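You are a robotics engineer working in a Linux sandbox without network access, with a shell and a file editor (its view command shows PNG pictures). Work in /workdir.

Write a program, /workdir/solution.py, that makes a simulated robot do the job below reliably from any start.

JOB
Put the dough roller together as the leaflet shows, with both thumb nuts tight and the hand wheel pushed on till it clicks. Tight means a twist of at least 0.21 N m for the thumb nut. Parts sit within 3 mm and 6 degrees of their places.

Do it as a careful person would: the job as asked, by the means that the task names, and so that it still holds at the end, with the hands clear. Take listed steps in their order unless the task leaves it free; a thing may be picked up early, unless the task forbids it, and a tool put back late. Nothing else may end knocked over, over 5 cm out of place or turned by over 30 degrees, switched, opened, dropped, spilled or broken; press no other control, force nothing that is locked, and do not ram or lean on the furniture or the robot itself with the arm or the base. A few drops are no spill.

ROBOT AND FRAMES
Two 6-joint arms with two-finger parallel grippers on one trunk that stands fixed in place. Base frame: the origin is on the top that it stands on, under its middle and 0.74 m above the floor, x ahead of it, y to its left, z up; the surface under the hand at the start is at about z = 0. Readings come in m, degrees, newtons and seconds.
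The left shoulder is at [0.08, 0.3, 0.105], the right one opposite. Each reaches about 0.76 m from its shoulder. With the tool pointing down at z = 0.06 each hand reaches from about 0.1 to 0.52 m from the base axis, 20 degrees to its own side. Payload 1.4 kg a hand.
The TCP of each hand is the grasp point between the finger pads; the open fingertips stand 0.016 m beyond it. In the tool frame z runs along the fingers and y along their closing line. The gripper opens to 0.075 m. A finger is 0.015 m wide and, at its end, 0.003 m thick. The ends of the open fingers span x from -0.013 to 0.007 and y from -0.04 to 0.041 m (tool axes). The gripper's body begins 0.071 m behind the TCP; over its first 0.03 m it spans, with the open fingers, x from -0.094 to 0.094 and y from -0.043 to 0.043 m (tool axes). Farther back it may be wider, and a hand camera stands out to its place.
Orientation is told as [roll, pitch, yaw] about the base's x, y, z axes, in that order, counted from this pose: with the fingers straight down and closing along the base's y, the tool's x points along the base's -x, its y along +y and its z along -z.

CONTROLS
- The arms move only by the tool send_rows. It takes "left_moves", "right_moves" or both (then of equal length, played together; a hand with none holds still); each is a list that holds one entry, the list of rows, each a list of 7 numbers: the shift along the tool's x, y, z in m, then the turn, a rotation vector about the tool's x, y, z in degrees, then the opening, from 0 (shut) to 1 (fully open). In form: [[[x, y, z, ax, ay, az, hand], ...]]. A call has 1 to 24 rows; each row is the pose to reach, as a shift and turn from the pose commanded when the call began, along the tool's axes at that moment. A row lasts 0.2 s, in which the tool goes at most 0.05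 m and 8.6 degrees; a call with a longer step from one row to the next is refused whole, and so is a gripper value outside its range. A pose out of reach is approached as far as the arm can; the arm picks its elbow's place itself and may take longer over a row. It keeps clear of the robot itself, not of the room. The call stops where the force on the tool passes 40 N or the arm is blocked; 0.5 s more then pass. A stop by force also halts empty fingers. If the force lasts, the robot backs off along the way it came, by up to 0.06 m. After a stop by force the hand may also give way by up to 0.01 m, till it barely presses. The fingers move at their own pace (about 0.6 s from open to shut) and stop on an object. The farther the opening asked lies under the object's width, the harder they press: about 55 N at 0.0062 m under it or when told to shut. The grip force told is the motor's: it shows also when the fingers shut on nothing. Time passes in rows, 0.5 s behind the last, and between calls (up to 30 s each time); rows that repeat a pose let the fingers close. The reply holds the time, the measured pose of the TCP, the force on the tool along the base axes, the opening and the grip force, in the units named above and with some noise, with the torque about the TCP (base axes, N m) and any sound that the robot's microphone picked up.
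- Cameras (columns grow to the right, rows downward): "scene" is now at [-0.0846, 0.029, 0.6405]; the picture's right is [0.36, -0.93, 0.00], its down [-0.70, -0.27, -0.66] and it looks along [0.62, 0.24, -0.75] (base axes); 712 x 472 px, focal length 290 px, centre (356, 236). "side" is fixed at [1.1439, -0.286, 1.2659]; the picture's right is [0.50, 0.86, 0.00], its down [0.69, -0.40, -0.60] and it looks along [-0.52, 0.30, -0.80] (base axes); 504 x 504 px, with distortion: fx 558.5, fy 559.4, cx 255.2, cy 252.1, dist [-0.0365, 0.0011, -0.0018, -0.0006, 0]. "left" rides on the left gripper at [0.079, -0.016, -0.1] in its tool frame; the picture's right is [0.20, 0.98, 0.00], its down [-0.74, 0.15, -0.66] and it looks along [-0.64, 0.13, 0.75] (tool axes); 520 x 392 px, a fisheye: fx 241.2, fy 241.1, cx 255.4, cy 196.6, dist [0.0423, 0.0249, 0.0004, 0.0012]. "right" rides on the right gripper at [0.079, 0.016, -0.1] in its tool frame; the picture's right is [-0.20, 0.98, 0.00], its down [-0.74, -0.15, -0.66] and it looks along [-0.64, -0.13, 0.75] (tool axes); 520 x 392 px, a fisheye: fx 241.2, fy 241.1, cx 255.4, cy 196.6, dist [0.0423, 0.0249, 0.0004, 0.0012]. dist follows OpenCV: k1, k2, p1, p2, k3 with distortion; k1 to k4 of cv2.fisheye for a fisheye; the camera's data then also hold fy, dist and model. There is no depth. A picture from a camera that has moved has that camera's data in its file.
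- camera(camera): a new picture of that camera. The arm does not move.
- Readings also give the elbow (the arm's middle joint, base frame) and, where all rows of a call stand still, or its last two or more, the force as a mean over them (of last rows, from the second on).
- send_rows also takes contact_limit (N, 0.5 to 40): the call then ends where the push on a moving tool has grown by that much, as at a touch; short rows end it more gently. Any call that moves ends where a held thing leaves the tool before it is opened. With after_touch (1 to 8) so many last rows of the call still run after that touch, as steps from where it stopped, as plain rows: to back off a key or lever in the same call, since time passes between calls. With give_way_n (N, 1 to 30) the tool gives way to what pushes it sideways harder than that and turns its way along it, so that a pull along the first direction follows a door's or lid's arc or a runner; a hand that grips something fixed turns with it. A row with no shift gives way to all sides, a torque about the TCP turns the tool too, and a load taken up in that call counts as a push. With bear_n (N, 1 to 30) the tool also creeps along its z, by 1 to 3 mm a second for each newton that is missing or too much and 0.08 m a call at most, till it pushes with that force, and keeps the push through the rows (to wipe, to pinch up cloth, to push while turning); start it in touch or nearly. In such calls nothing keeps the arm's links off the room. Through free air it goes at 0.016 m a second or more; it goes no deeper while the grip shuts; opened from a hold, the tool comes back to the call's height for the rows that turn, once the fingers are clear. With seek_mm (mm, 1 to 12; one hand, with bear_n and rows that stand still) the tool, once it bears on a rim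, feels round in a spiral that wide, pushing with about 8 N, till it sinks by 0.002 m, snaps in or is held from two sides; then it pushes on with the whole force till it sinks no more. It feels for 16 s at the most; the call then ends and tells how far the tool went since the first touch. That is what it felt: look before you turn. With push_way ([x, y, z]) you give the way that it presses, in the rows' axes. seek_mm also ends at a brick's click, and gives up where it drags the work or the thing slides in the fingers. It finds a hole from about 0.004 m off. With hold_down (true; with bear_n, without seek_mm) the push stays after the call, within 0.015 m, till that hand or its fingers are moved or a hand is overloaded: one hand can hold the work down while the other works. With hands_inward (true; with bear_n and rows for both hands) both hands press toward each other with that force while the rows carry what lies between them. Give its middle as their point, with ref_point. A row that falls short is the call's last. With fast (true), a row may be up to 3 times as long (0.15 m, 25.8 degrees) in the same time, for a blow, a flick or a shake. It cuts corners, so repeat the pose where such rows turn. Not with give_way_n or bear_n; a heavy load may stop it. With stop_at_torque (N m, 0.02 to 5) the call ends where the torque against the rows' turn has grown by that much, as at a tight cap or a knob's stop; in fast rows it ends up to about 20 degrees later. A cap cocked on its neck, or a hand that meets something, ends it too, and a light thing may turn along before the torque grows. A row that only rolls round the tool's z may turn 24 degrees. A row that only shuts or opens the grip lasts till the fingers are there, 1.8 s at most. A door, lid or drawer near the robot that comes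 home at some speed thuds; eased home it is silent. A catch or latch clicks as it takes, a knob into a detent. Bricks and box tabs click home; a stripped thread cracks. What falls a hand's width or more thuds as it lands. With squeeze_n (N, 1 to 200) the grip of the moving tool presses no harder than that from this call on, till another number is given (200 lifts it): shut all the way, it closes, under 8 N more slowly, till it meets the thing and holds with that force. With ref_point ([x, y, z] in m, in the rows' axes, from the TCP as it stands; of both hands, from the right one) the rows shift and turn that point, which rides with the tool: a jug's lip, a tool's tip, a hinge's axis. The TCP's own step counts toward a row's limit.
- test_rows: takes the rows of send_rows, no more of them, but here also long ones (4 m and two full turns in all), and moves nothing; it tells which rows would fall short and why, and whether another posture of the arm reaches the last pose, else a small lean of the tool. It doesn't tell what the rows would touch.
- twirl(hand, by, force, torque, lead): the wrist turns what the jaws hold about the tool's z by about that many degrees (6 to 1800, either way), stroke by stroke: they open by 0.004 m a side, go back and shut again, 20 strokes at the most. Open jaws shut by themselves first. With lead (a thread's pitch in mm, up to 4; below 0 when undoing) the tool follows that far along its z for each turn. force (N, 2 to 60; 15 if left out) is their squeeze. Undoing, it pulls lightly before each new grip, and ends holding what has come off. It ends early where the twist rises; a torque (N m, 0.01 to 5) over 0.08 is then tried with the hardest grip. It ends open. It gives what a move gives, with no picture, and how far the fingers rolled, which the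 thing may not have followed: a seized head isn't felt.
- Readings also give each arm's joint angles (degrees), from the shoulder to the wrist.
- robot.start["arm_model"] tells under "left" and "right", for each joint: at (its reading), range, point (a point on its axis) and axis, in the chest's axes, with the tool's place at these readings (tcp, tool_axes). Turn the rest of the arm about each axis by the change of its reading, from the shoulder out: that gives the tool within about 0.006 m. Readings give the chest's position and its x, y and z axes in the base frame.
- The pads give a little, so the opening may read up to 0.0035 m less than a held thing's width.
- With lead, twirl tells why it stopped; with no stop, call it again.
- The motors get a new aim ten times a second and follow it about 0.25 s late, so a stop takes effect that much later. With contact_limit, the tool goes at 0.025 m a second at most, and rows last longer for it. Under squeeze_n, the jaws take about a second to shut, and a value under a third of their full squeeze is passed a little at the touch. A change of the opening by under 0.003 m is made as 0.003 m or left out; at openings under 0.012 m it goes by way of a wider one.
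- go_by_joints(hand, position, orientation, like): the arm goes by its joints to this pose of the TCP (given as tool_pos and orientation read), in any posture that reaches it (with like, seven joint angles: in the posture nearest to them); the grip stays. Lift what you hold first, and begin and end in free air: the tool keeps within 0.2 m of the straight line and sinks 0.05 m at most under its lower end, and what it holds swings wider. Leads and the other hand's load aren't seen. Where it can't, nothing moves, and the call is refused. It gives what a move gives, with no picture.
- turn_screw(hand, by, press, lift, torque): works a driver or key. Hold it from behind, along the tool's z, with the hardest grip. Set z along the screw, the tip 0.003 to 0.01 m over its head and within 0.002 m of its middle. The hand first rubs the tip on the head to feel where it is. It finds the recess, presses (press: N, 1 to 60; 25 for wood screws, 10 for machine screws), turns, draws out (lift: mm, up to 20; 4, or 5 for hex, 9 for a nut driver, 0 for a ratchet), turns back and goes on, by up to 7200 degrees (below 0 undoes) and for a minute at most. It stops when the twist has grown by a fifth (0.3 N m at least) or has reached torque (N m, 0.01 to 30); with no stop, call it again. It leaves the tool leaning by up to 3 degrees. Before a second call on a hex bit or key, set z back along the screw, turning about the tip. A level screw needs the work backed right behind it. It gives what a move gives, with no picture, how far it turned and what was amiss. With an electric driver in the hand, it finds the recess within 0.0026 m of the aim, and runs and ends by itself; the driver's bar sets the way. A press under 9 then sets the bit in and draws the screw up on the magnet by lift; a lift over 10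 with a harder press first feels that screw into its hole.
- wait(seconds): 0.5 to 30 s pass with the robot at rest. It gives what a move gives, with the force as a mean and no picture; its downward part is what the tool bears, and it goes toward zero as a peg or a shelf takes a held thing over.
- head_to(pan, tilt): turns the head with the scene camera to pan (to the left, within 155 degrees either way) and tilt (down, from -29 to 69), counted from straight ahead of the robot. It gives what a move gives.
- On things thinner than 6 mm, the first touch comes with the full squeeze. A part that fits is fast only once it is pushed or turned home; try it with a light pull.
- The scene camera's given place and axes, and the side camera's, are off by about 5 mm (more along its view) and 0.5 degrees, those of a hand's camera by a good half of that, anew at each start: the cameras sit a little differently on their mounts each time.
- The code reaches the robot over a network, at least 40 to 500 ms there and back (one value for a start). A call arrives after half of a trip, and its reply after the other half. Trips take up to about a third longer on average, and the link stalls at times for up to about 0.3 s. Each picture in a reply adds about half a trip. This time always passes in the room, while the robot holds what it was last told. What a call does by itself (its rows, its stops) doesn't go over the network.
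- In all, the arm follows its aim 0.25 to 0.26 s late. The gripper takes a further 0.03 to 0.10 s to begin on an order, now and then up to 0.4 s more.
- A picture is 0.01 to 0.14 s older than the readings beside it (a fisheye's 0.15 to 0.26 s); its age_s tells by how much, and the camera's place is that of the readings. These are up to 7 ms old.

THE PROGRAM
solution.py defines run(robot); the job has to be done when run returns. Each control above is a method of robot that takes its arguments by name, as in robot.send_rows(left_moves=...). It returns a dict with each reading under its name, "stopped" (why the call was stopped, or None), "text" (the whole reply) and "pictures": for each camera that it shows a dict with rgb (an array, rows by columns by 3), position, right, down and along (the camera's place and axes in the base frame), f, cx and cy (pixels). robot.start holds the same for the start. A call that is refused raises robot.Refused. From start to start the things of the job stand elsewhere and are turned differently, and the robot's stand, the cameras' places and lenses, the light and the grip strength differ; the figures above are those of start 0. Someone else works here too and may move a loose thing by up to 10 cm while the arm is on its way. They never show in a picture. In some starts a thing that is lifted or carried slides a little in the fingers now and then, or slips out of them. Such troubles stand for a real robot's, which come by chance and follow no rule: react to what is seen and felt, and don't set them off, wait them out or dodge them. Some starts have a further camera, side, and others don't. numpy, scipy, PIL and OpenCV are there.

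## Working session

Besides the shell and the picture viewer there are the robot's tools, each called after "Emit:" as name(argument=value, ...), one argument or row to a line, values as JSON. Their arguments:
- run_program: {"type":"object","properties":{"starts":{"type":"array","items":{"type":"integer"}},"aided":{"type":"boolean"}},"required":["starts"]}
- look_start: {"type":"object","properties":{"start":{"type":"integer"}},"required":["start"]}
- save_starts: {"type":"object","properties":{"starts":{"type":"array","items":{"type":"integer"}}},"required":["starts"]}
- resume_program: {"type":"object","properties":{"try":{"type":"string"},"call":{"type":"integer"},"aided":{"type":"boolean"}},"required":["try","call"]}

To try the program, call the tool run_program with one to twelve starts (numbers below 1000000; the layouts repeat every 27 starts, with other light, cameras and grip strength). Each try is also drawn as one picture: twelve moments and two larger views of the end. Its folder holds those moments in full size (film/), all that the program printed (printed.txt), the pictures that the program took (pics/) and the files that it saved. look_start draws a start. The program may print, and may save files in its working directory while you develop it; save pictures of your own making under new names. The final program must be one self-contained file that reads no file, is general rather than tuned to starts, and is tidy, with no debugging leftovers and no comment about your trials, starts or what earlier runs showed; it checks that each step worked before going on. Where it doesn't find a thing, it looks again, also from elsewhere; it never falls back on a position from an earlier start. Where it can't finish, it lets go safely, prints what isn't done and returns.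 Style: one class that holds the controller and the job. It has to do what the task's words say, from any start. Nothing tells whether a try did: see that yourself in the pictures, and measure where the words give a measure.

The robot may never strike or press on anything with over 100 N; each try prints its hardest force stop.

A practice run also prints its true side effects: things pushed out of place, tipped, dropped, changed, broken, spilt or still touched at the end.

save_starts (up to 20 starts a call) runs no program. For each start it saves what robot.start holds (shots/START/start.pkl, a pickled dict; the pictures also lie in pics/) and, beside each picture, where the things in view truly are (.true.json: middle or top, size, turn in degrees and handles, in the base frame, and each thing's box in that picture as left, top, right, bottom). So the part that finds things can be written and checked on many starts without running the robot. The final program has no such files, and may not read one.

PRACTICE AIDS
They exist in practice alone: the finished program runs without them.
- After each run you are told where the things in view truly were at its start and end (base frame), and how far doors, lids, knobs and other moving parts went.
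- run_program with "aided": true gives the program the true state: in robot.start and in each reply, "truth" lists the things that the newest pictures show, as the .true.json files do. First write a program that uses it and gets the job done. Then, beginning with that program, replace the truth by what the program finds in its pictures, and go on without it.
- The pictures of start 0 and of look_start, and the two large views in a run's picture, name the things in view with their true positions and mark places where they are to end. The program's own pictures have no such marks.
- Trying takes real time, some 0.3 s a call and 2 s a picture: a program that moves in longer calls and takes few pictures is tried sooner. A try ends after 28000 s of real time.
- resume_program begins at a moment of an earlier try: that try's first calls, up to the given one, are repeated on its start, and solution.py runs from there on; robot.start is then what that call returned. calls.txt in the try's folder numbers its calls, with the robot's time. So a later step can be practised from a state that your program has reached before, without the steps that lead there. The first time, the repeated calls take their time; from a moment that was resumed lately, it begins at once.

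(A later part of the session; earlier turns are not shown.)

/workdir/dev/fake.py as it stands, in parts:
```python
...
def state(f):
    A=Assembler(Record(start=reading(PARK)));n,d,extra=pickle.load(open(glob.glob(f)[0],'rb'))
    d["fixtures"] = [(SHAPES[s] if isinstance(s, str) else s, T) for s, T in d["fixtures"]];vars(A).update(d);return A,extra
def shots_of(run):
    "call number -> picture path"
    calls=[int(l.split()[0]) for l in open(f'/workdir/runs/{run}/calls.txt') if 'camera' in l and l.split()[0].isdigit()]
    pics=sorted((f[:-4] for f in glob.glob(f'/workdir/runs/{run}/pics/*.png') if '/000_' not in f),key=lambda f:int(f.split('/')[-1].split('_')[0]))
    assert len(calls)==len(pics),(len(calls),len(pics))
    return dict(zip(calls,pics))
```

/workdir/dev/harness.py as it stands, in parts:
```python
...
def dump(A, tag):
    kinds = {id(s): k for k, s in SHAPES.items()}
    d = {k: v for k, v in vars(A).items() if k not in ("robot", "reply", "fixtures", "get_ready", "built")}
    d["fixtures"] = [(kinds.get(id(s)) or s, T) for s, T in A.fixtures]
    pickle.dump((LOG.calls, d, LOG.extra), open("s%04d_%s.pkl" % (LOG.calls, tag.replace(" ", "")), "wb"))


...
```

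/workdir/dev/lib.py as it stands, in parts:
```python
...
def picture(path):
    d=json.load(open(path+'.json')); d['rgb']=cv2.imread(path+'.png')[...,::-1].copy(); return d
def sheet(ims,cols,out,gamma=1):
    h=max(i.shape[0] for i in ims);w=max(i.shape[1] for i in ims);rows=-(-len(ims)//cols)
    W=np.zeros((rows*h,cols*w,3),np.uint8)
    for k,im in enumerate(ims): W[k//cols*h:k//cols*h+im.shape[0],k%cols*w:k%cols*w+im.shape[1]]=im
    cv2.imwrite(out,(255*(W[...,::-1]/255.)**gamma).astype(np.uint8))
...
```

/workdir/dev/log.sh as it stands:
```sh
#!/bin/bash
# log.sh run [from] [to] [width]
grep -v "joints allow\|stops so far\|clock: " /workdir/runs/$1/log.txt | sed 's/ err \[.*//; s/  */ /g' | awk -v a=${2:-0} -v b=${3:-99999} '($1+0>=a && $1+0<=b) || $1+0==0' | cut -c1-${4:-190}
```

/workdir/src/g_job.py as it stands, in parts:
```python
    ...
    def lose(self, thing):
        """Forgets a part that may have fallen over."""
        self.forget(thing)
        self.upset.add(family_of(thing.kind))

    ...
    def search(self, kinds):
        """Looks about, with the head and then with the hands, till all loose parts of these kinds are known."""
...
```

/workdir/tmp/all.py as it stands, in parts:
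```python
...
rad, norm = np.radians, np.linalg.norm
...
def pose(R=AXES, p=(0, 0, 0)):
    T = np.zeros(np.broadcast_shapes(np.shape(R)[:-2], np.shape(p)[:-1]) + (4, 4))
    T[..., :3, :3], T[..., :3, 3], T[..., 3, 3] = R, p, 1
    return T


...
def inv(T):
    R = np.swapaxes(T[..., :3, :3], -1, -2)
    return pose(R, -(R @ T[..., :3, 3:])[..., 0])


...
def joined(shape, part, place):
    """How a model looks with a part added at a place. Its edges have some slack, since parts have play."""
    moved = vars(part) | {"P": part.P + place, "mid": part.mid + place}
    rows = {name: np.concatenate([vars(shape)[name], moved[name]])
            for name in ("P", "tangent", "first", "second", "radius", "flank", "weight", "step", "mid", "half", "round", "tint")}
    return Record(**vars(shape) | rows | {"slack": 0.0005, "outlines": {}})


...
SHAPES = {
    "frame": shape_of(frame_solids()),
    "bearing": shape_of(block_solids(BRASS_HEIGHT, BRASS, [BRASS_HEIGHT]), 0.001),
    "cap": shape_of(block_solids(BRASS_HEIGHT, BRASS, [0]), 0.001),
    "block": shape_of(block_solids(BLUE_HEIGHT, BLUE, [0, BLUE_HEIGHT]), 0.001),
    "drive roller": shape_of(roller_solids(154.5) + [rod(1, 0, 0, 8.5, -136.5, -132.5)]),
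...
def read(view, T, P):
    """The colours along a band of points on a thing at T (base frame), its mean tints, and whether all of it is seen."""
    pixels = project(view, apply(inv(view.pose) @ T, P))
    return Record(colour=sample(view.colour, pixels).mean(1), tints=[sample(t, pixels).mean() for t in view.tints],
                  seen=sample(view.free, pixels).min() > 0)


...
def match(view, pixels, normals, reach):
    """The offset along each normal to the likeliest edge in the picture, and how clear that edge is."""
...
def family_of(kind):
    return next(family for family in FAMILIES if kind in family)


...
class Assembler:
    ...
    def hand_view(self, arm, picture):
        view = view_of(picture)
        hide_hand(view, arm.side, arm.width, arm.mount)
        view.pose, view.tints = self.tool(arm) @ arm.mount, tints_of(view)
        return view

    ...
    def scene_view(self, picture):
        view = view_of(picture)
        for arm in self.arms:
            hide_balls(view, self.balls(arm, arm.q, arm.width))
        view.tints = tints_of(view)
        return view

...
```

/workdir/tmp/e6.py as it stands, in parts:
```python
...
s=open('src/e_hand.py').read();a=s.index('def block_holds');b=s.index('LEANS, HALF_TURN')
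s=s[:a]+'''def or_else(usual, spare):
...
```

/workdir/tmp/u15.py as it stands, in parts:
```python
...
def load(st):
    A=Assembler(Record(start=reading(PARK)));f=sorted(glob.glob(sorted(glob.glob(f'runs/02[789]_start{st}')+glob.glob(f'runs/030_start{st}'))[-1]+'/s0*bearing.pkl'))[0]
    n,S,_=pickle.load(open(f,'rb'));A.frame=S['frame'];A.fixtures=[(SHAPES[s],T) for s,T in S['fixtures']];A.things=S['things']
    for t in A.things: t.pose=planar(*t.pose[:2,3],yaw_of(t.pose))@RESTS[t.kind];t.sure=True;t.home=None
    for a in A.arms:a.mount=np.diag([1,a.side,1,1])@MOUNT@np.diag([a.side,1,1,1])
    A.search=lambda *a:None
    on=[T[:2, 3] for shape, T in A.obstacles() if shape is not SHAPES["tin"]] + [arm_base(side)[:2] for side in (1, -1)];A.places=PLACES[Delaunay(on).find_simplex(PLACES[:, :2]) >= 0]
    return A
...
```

View /workdir/tmp/m.png

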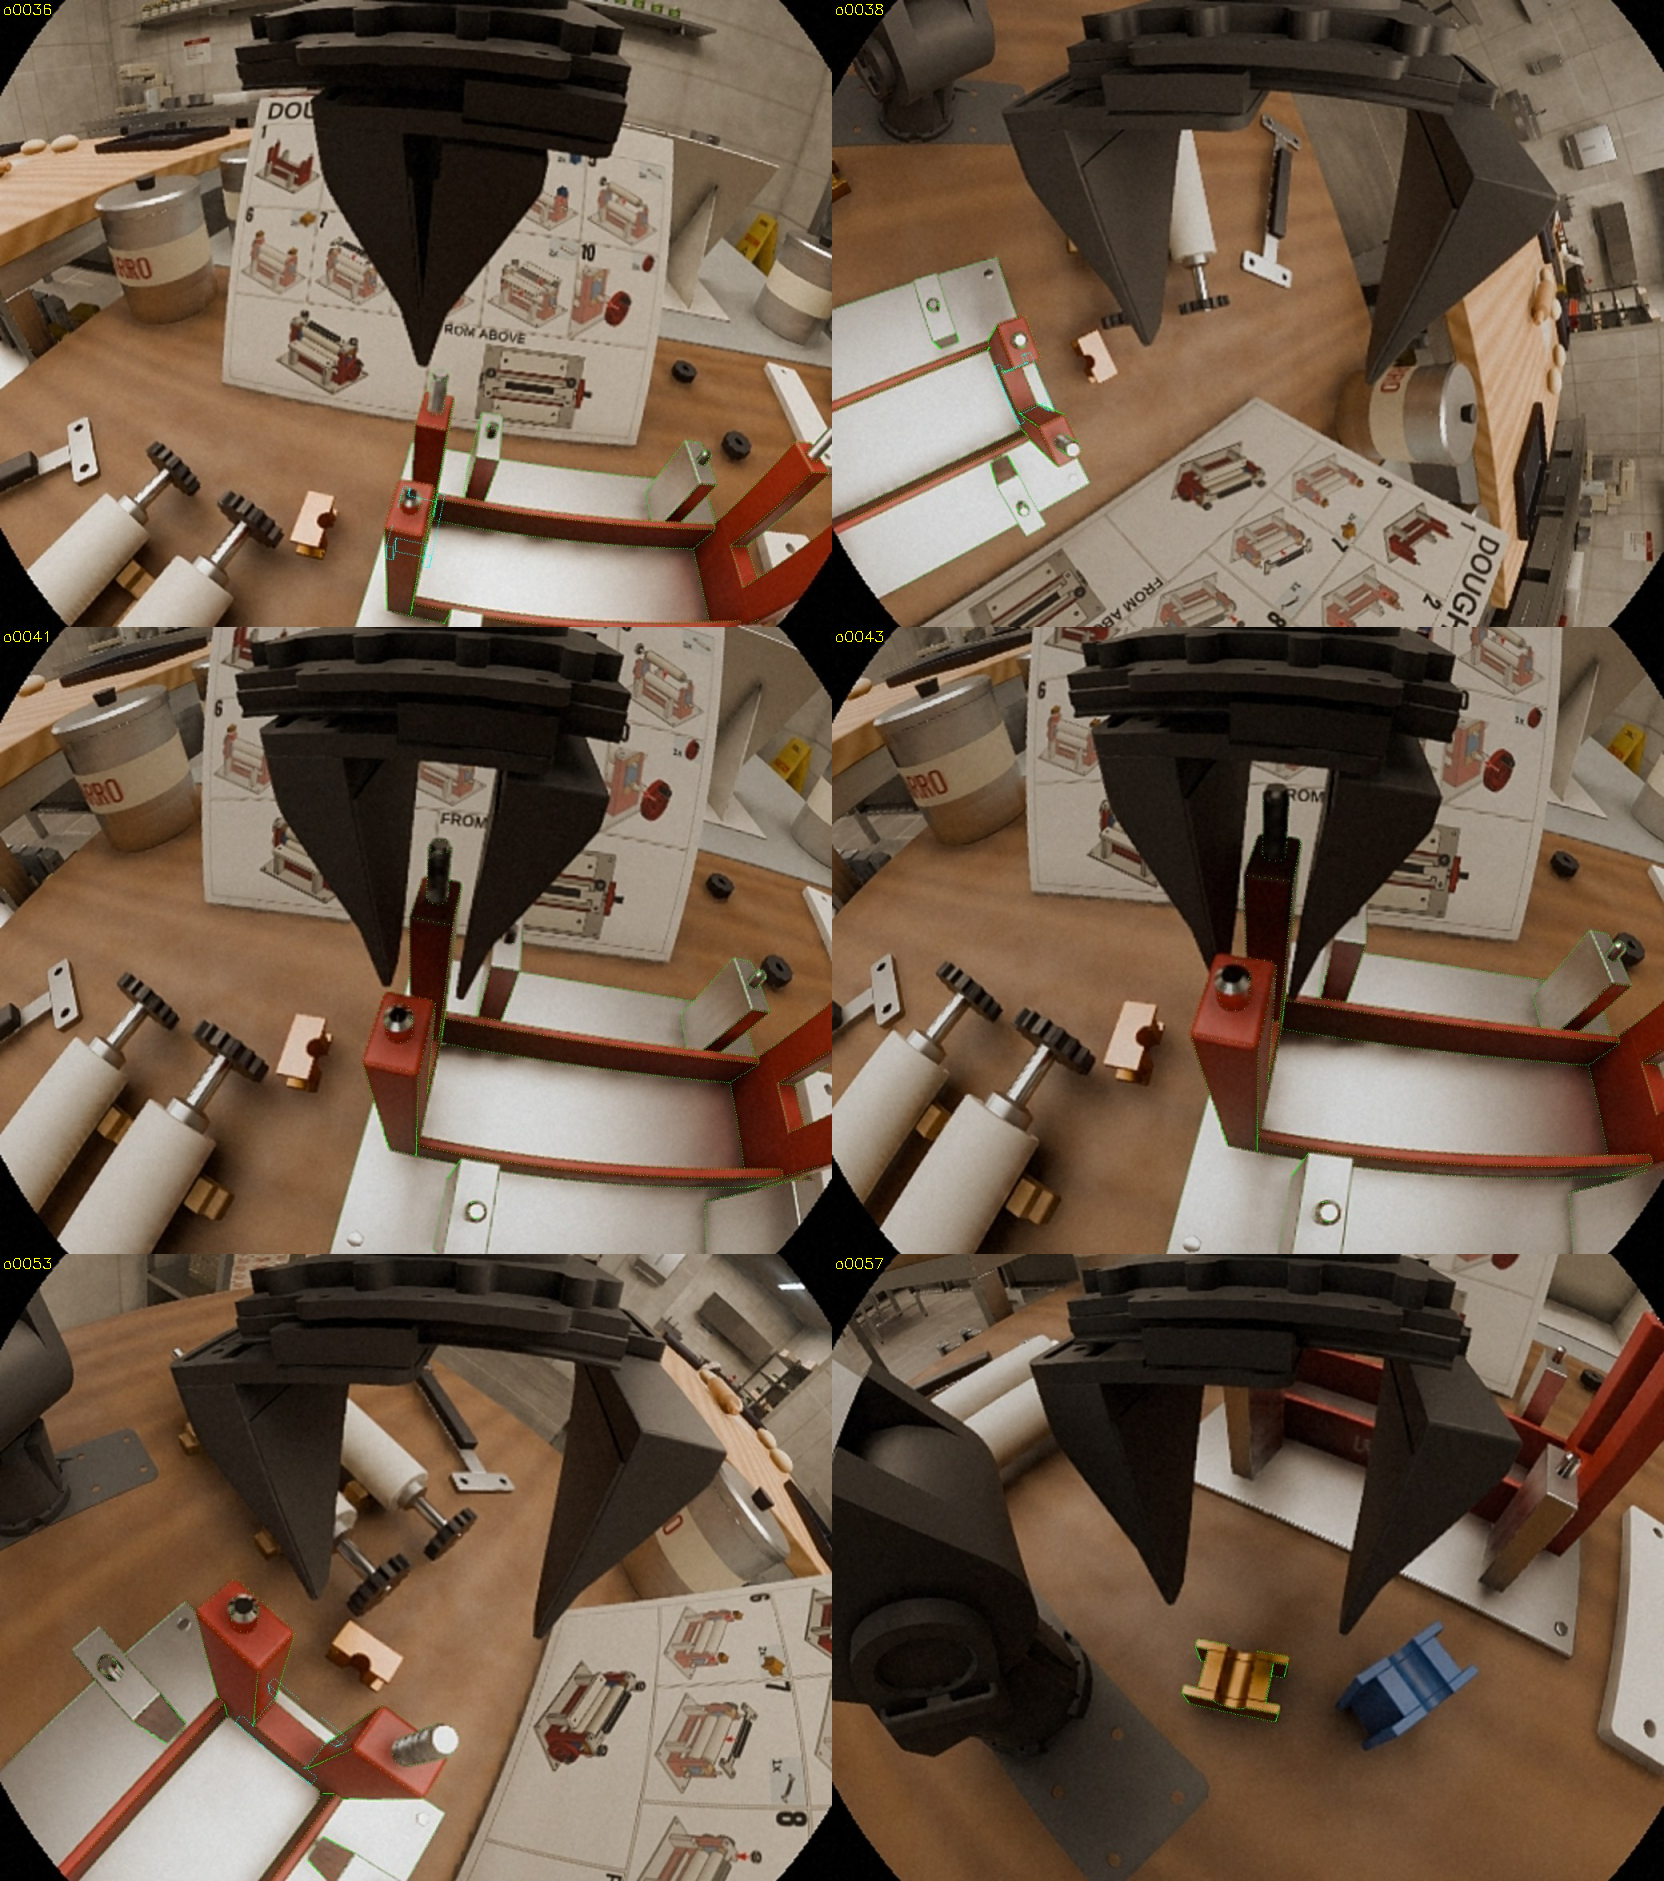

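```bash
cd /workdir && cat dev/fake.py; cat dev/lib.py; for a in "81 285 345" "78 25 120" "88 28 84"; do set -- $a; echo "--- $1"; dev/log.sh 036_start$1 $2 $3 330 | grep -v "trim\|route\|held\|tins" | sed 's/known .* \([a-z]*([-0-9,]*)\)$/known ... \1/' | cut -c1-170 | head -42; done
```

```text
exec(open('/workdir/dev/lib.py').read())
def reading(qs):
    d={'stopped':None}
    for (n,side),q in zip((('left',1),('right',-1)),qs):
        T=forward(side,q)[0];d[n+'_tool_pos']=T[:3,3];d[n+'_orientation']=Rotation.from_matrix(T[:3,:3]@DOWN).as_euler('xyz',degrees=True);d[n+'_width']=.075
    return d
PARK=[rad([135,10,75,70,0,0]),rad([-60,-10,85,70,0,0])]
def world(st):
    A=Assembler(Record(start=reading(PARK)));ps=[picture(f) for f in scenes(st)[-3:]]
    f=A.find_frame(ps[0]);vs=[A.scene_view(p) for p in ps];l=A.find_leaflet(vs[0])
    for v in (vs[1],vs[0],vs[2]): A.survey(v)
    return A,vs,f,l
def campose(p): return pose(rot(rotvec(np.array([p['right'],p['down'],p['along']]).T)),p['position'])
def replay010():
    d=pickle.load(open('/workdir/shots/0/start.pkl','rb'));A=Assembler(Record(start=d));A.find_frame(d['pictures']['scene'])
    for arm in A.arms:
        arm.told=inv(forward(arm.side,arm.q)[0])@campose(d['pictures'][arm.name]);arm.mount=find_mount(view_of(d['pictures'][arm.name]),arm.side,.075)[0]
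    return A
def shot(A,path,width):
    p=picture(path);arm=A.arms['right' in path];arm.q=inverse(arm.side,campose(p)@inv(arm.told));arm.width=width
    A.robot=Record(camera=lambda camera:{'pictures':{camera:p}});return arm,A.look(arm)
def state(f):
    A=Assembler(Record(start=reading(PARK)));n,d,extra=pickle.load(open(glob.glob(f)[0],'rb'))
    d["fixtures"] = [(SHAPES[s] if isinstance(s, str) else s, T) for s, T in d["fixtures"]];vars(A).update(d);return A,extra
def shots_of(run):
    "call number -> picture path"
    calls=[int(l.split()[0]) for l in open(f'/workdir/runs/{run}/calls.txt') if 'camera' in l and l.split()[0].isdigit()]
    pics=sorted((f[:-4] for f in glob.glob(f'/workdir/runs/{run}/pics/*.png') if '/000_' not in f),key=lambda f:int(f.split('/')[-1].split('_')[0]))
    assert len(calls)==len(pics),(len(calls),len(pics))
    return dict(zip(calls,pics))
import glob,json,pickle,sys,time
import os
_s=''.join(open(_f).read() for _f in sorted(glob.glob('/workdir/src/*.py')));open('/workdir/tmp/all.py','w').write(_s);exec(compile(_s,'/workdir/tmp/all.py','exec'))
np.set_printoptions(suppress=True,linewidth=170,precision=4)
def picture(path):
    d=json.load(open(path+'.json')); d['rgb']=cv2.imread(path+'.png')[...,::-1].copy(); return d
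def sheet(ims,cols,out,gamma=1):
    h=max(i.shape[0] for i in ims);w=max(i.shape[1] for i in ims);rows=-(-len(ims)//cols)
    W=np.zeros((rows*h,cols*w,3),np.uint8)
    for k,im in enumerate(ims): W[k//cols*h:k//cols*h+im.shape[0],k%cols*w:k%cols*w+im.shape[1]]=im
    cv2.imwrite(out,(255*(W[...,::-1]/255.)**gamma).astype(np.uint8))
COLS=[(0,255,0),(0,255,255),(255,0,255),(255,255,0)]
def draw(view,items,sc=2,crop=None,occ=True):
    "items: (shape, pose in camera frame)"
    im=cv2.resize(view.rgb,None,fx=sc,fy=sc,interpolation=cv2.INTER_CUBIC);im=(255*(im/255.)**.8).astype(np.uint8);us=[]
    for k,(sh,T) in enumerate(items):
        P=edges_in(view,sh,T,[it for j,it in enumerate(items) if j!=k] if occ else ())[0]
        if not len(P): us.append(np.zeros((0,2)));continue
        uv=project(view,apply(T,P));us.append(uv)
        for u in (uv+.5)*sc-.5: cv2.circle(im,(int(round(u[0])),int(round(u[1]))),0 if sc<4 else 1,COLS[k%4],-1)
    if crop is not None and len(us[0]):
        lo=np.maximum((us[0].min(0)-crop)*sc,0).astype(int);hi=((us[0].max(0)+crop)*sc).astype(int);im=im[lo[1]:hi[1],lo[0]:hi[0]]
    return im[::-1,::-1].copy() if view.fisheye else im
def tintim(v):
    C=np.array([[0,0,0],[255,255,255],[255,0,0],[0,80,255],[0,200,0],[255,200,0]]);im=np.clip(np.tensordot(v.tints,C,(0,0)),0,255).astype(np.uint8);im[v.free==0]//=4;im[v.free==0]+=40
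    return im[::-1,::-1].copy() if v.fisheye else im
def scenes(st): return [f[:-4] for f in sorted(glob.glob(glob.glob(f'/workdir/runs/00[789]_start{st}/pics')[0]+'/*scene.png'))]
def marks(view,shape,T,others=(),sc=2,im=None):
    "edge points coloured by support: green on edge, red off, blue no edge"
    P,tangent,weight=edges_in(view,shape,T,others);Q=apply(T,P);px=project(view,Q);run=(project(view,Q+.01*tangent@T[:3,:3].T)-px)*100
    off,clear=match(view,px,unit(run)[:,::-1]*[1,-1],2)
    im=cv2.resize(view.rgb,None,fx=sc,fy=sc,interpolation=cv2.INTER_CUBIC);im=(255*(im/255.)**.8).astype(np.uint8)
    for u,o,c in zip((px+.5)*sc-.5,off,clear): cv2.circle(im,(int(round(u[0])),int(round(u[1]))),1,(0,120,255) if c<.4 else (0,255,0) if abs(o)<.9 else (255,0,255),-1)
    return im[::-1,::-1].copy() if view.fisheye else im
--- 81
 0 sight left frame q 0.80 n 1658 [ 0.15 -0.21 -0.51 -0.01 0. -0.05]
 286 picked True F [ 0. -1. -0.] w 25.0
 286 put_in
 288 TEXT send_rows heard: thud
 288 TEXT DROP cap [322.63 120.69 156.83] in frame [ -88.02 -132.8 156.83]
 289 LOST cap w 0.0 at [314.09 124.34 181.26]
 290 HUNT cap [322.63 120.79 156.73]
 290 look_at cap [322.63 120.79 0. ]
 292 look_at cap [322.63 120.79 0. ]
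 294 look_at cap [322.63 120.79 0. ]
 299 chose merit -2.8 reach 0.0 in 0.0 s
 299 pick left cap at [357.86 -54.69 0.1 ] yaw 5 merit -2.79 z [ 0.26 0. -0.97] up [-0. -0.01 1. ] stop None
 304 sight left cap q 0.92 n 156 [ 0.91 1.66 -0.16 0.09 -0.94 0.28]
 304 confirm True cap True [358.77 -53.02 -0.05] up [ 0.02 -0.01 1. ]
 308 picked True F [-4. 5. -5.] w 25.0
 308 put_in
 310 sight left built q 0.79 n 872 [-0. -0.01 0. 0. -0. -0. ]
 312 sight left built q 0.79 n 1017 [-0. 0. -0. 0. 0. 0.]
 315 sight left built q 0.78 n 849 [ 0. -0. 0. -0. 0. 0.]
 315 let_down from [-1.04 -0.33 25.45 0.53 -1.2 0.41]
 317 sight left built q 0.82 n 1029 [ 0. 0. -0. -0. 0. 0.]
 317 let_down True at [-0.89 -0.22 9.62 -0.46 1.93 0.95] F [ 2. -0. 1.] w 25.0
 317 let_go
 321 put True
 322 sight left built q 0.78 n 771 [-0. -0.01 0. 0. -0. 0. ]
 322 inspect cap q [0.89 0.77 0.44 0.54 0.56] n 155 [-0.33 0.6 0.78 0.12 0.64 -0.01]
 322 check True
 322 ===== cap [ 0. -116. 117.3] clock 855.2 real 1647
 322 search ('bearing', 'cap')
 327 known ... beari(484,-13)
 327 missing {'bearing': -1, 'cap': 1}
 327 look_at cap [481.2 -32.68 16.8 ]
 330 sight left cap q 0.36 n 69 None
 330 confirm False cap False [481.2 -32.68 16.8 ] up [ 0.98 -0.05 0.2 ]
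 330 HUNT cap [481.2 -32.68 16.8 ]
 330 look_at cap [481.2 -32.68 0. ]
 332 look_at cap [481.2 -32.68 0. ]
 337 look_at cap [481.2 -32.68 0. ]
 339 search ('bearing', 'cap')
--- 78
 0 sight left frame q 0.73 n 1265 [-0.65 -0.8 0.65 -0.18 -0. 0.03]
 25 TEXT send_rows heard: thud
 25 TEXT DROP bearing [421.89 338.95 312.42] in frame [ 62. 123.39 312.42]
 26 LOST bearing w 0.0 at [408.86 337.74 330.12]
 27 HUNT bearing [421.89 338.95 312.42]
 27 look_at bearing [421.89 338.95 0. ]
 29 look_at bearing [421.89 338.95 0. ]
 31 look_at bearing [421.89 338.95 0. ]
 33 chose merit -0.7 reach 0.0 in 0.2 s
 33 pick left bearing at [148.77 70.28 0.41] yaw 26 merit -0.69 z [-0.26 0. -0.97] up [0.07 0.01 1. ] stop None
 37 sight left bearing q 0.81 n 143 [-3.37 0.04 0.22 -1.22 0.71 -0.67]
 37 confirm True bearing True [145.4 70.33 0.63] up [ 0.05 -0. 1. ]
 41 picked True F [ 0. -1. -1.] w 25.3
 41 put_in
 44 sight left frame q 0.83 n 1224 [-0.01 -0.02 -0.02 -0. 0. -0. ]
 46 sight left frame q 0.81 n 1201 [-0. -0. 0. -0. -0. -0.]
 48 sight left frame q 0.79 n 1202 [ 0. 0. -0. -0. 0. -0.]
 48 let_down from [-0.41 -0.62 93.04 -0.17 -0.95 0.3 ]
 50 sight left frame q 0.80 n 1249 [-0. 0.01 -0. -0. 0. 0. ]
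 52 sight left frame q 0.80 n 1026 [ 0. 0. 0. -0. -0. 0.]
 52 let_down True at [ 0.38 -0.93 19.26 -0.06 -0.67 -0.03] F [2. 1. 1.] w 25.3
 52 let_go
 56 put True
 57 sight left frame q 0.79 n 1256 [-0. -0. -0. -0. 0. -0.]
 57 inspect bearing q [0.94 0.74 0.67 0.67 0.64 0.56 0.43 0.41 0.34 0.24 0.24 0.37 0.3 0.3 0.36 0.3 ] n 85 [ 0.05 0.02 0.24 0.56 -0.61 -1.08]
 57 check True
 57 ===== bearing [ 0. -116. 50.] clock 159.2 real 307
 57 look_at bearing [184.83 -76.36 20. ]
 60 sight left bearing q 0.86 n 141 [-1.75 -2.92 0.13 -7.03 -0.62 1.22]
 60 confirm True cap True [183.31 -81.72 0.28] up [ 0. -0.12 0.99]
 60 look_at bearing [ 264.96 -165.18 20. ]
 62 sight left bearing q 0.84 n 127 [-6.38 -2.42 0.4 0.11 -2.46 0.36]
 62 confirm True cap True [ 259.44 -167.55 0.42] up [ 0.04 -0.01 1. ]
 62 search ('bearing', 'cap')
 99 missing {'bearing': -1, 'cap': 2}
 99 search ('bearing', 'cap')
--- 88
 0 sight left frame q 0.92 n 1082 [ 0.13 -0.12 -0.12 -0. -0. 0. ]
 28 TEXT DROP bearing [439.48 197.12 162.46] in frame [-10.65 103.56 162.46]
 29 LOST bearing w 0.0 at [437.45 197.38 184.4 ]
 30 HUNT bearing [439.48 197.12 162.46]
 30 look_at bearing [439.48 197.12 0. ]
 32 look_at bearing [439.48 197.12 0. ]
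 36 look_at bearing [439.48 197.12 0. ]
 41 known ... beari(454,51)
 41 chose merit -0.7 reach 0.0 in 0.9 s
 41 pick left bearing at [223.33 4.99 -0.04] yaw -44 merit -0.72 z [ 0.26 0. -0.97] up [-0.02 0. 1. ] stop None
 43 sight left bearing q 0.92 n 187 [-1.63 -5.09 0.26 -1.49 -1.16 1.11]
 43 confirm True bearing True [221.7 -0.1 0.22] up [ 0.02 -0. 1. ]
 47 picked True F [-0. 0. -2.] w 25.0
 47 put_in
 49 sight left frame q 0.85 n 1219 [-0.01 -0.01 -0.02 -0. 0. -0. ]
 51 sight left frame q 0.87 n 1282 [ 0. -0. -0. -0. -0. -0.]
 53 sight left frame q 0.87 n 1274 [ 0. 0. 0. -0. 0. 0.]
 53 let_down from [-0.45 -0.11 91.74 0.23 -0.58 0.08]
 55 sight left frame q 0.86 n 1305 [-0. 0. -0. -0. 0. 0.]
 57 sight left frame q 0.87 n 1107 [ 0. -0. 0. -0. -0. 0.]
 57 let_down True at [-0.24 -0.64 17.44 0.13 1.29 -0.23] F [ 4. -2. 2.] w 25.0
 57 let_go
 61 put True
 62 sight left frame q 0.85 n 1328 [-0. 0. -0. -0. 0. -0.]
 62 inspect bearing q [0.91 0.77 0.72 0.66 0.47 0.41 0.37 0.5 0.43 0.41 0.32 0.33 0.4 0.31 0.26 0.33] n 81 [ 0.02 0.26 0.46 1.17 -0.04 -0.08]
 62 check True
 62 ===== bearing [ 0. -116. 50.] clock 169.3 real 301
 62 chose merit -4.2 reach -1.8 in 1.1 s
 62 pick right bearing at [454.04 51.87 4.32] yaw 91 merit -4.17 z [-0. -0.5 -0.87] up [-0.03 -0. 1. ] stop (array([0.28, 0.1 ]), array([0., 0., 1.]))
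 67 sight right bearing q 0.47 n 84 None
 67 confirm False bearing True [454.04 51.87 4.32] up [-0.03 -0. 1. ]
 67 picked False F [-5. -5. -3.] w 57.0
 67 HUNT bearing [454.04 51.87 4.32]
 67 look_at bearing [454.04 51.87 0. ]
 70 look_at bearing [454.04 51.87 0. ]
 75 known ... beari(449,50)
 75 look_at bearing [ 263.96 -195.38 20. ]
 79 sight right bearing q 0.92 n 144 [ 3.72 -0.32 -0.07 0.24 -0.19 -0.06]
 79 confirm True cap True [ 267.75 -195.61 -0.07] up [0. 0. 1.]
 79 look_at bearing [ 286. -282.71 20. ]
 81 sight right bearing q 0.97 n 158 [ 5.3 -1.05 -0.03 -0.29 0.02 -0.25]
 81 confirm True cap True [ 291.3 -283.86 -0.03] up [ 0. -0.01 1. ]
```

```bash
cd /workdir && cat > dev/drops.py <<'E'
exec(open('/workdir/dev/fake.py').read())
import re
def view_at(A,run,call,pics=None,data=None):
    pics=pics or shots_of(run);data=data or pickle.load(open(f'/workdir/runs/{run}/data.pkl','rb'))
    p=picture(pics[call])
    for arm in A.arms:
        rows=[d for d in data if d[0]<=call and d[1]==arm.side]
        if rows: arm.q=rows[-1][5]
        arm.width=.075;arm.held=None
    if 'scene' in pics[call]: return None,A.scene_view(p)
    arm=A.arms['right' in pics[call]]
    return arm,A.hand_view(arm,p)
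def cases(pattern='03[2-9]_start*'):
    "run, call of the loss, kind, place, calls of the hunt's pictures"
    out=[]
    for f in sorted(glob.glob(f'/workdir/runs/{pattern}/log.txt')):
        run=f.split('/')[-2];L=open(f).read().splitlines()
        for i,l in enumerate(L):
            m=re.match(r'\s*(\d+)\s+LOST (.*) w 0.0 at \[(.*)\]',l)
            if m:
                j=next((j for j in range(i,min(i+60,len(L))) if ' HUNT ' in L[j]),None)
                if j is None: continue
                k=next(k for k in range(j+1,len(L)) if re.search('chose|search|END|=====|confirm|dev stop',L[k]))
                a,b=int(L[j].split()[0]),int(L[k].split()[0])
                out.append((run,int(m[1]),m[2],np.array(m[3].split(),float)/1e3,[c for c in shots_of(run) if a<c<=b][:3]))
    return out
def state_before(run,call,kind,place):
    fs=[f for f in sorted(glob.glob(f'/workdir/runs/{run}/s[0-9]*.pkl')) if int(f.split('/')[-1][1:5])<=call]
    A,_=state(fs[-1]);held=[a.held for a in A.arms if a.held]
    t=held[0] if held else min((t for t in A.things if t.kind in family_of(kind)),key=lambda t:norm(t.pose[:2,3]-place[:2]))
    A.lose(t);t.pose=pose(t.pose[:3,:3],place)
    for a in A.arms: a.held=None
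    for f in A.fitted: A.built=joined(A.built,SHAPES[f.kind],(inv(A.frame)@f.pose)[:3,3])
    return A,t
E
cat > tmp/x1.py <<'E'
exec(open('/workdir/dev/drops.py').read())
C=cases();pickle.dump(C,open('tmp/cases.pkl','wb'))
for i,c in enumerate(C): print(i,c[0],c[1],c[2],(c[3]*1e3).round(),c[4])
ims=[]
for run,call in (('036_start78',26),('036_start81',289),('036_start88',29),('036_start85',303)):
    c=next(c for c in C if c[:2]==(run,call));P=shots_of(run)
    for k in (c[4]*2)[:3]: ims.append(picture(P[k])['rgb'][::-1,::-1])
sheet(ims,3,'tmp/m.png')
E
python3 tmp/x1.py
```

```text
0 032_start56 31 bearing [208. -82.  67.] [37]
1 032_start56 628 cap [ 358. -218.  110.] [631]
2 032_start57 126 block [175.  46.  88.] [130]
3 033_start63 882 plate [488. 210. 127.] [921]
4 033_start63 915 plate [243. 176.  68.] [921]
5 033_start76 241 cap [ 250. -205.   78.] [244]
6 033_start77 204 cap [258. -76. 226.] [210]
7 033_start77 269 bridge [439. 700.  90.] [272, 275, 278]
8 033_start77 668 plate [ 524. -148.   77.] [671]
9 036_start78 26 bearing [409. 338. 330.] [29, 31, 33]
10 036_start78 681 bearing [199. 170. 216.] [685, 687, 690]
11 036_start78 758 block [207.  15.  92.] [764]
12 036_start78 775 block [ 89. -60.  86.] [778]
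13 036_start78 818 block [326.  59. 195.] [821, 823]
14 036_start78 1035 cap [ 359. -142.  159.] [1038, 1040, 1045]
15 036_start79 41 bearing [271. -16. 144.] [47]
16 036_start79 117 bearing [253.  12. 127.] [120]
17 036_start79 215 block [390. -34. 263.] [221, 226, 228]
18 036_start79 399 bridge [390. 101. 239.] [402, 407, 412]
19 036_start81 51 bearing [408. 141. 195.] [68, 70, 72]
20 036_start81 180 block [252. 105.  89.] [186]
21 036_start81 289 cap [314. 124. 181.] [292, 294, 299]
22 036_start82 32 bearing [281.  83. 119.] [35]
23 036_start82 100 bearing [ 356. -209.  107.] [103]
24 036_start82 240 block [377. 307. 272.] [243, 246, 248]
25 036_start82 296 block [236. 173.  74.] [299]
26 036_start82 377 cap [384.   4. 159.] [380]
27 036_start82 457 bridge [372. 691. 164.] [460]
28 036_start82 699 plate [314.  55. 258.] [702]
29 036_start82 747 plate [161. 134. 162.] [753]
30 036_start83 303 bridge [378. 248. 326.] [306, 308, 310]
31 036_start84 58 bearing [ 531. -215.  128.] [61]
32 036_start84 146 block [410. 325. 251.] [149, 151, 153]
33 036_start84 194 block [354. 237. 200.] [200, 204]
34 036_start84 317 cap [379. 272. 240.] [320]
35 036_start84 433 bridge [377. 193. 279.] [440, 442, 448]
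36 036_start85 32 bearing [422. 192. 199.] [35, 38]
37 036_start85 74 bearing [241. 301. 128.] [77]
38 036_start85 154 block [281. 112. 150.] [157]
39 036_start85 213 block [ 360. -320.   61.] [219]
40 036_start85 303 cap [377. 310. 249.] [306, 310]
41 036_start86 58 bearing [334. 128. 265.] [62, 64, 69]
42 036_start86 215 block [443.  68. 175.] [218]
43 036_start86 278 cap [304. 372. 200.] [281, 283, 285]
44 036_start88 29 bearing [437. 197. 184.] [32, 36, 41]
```

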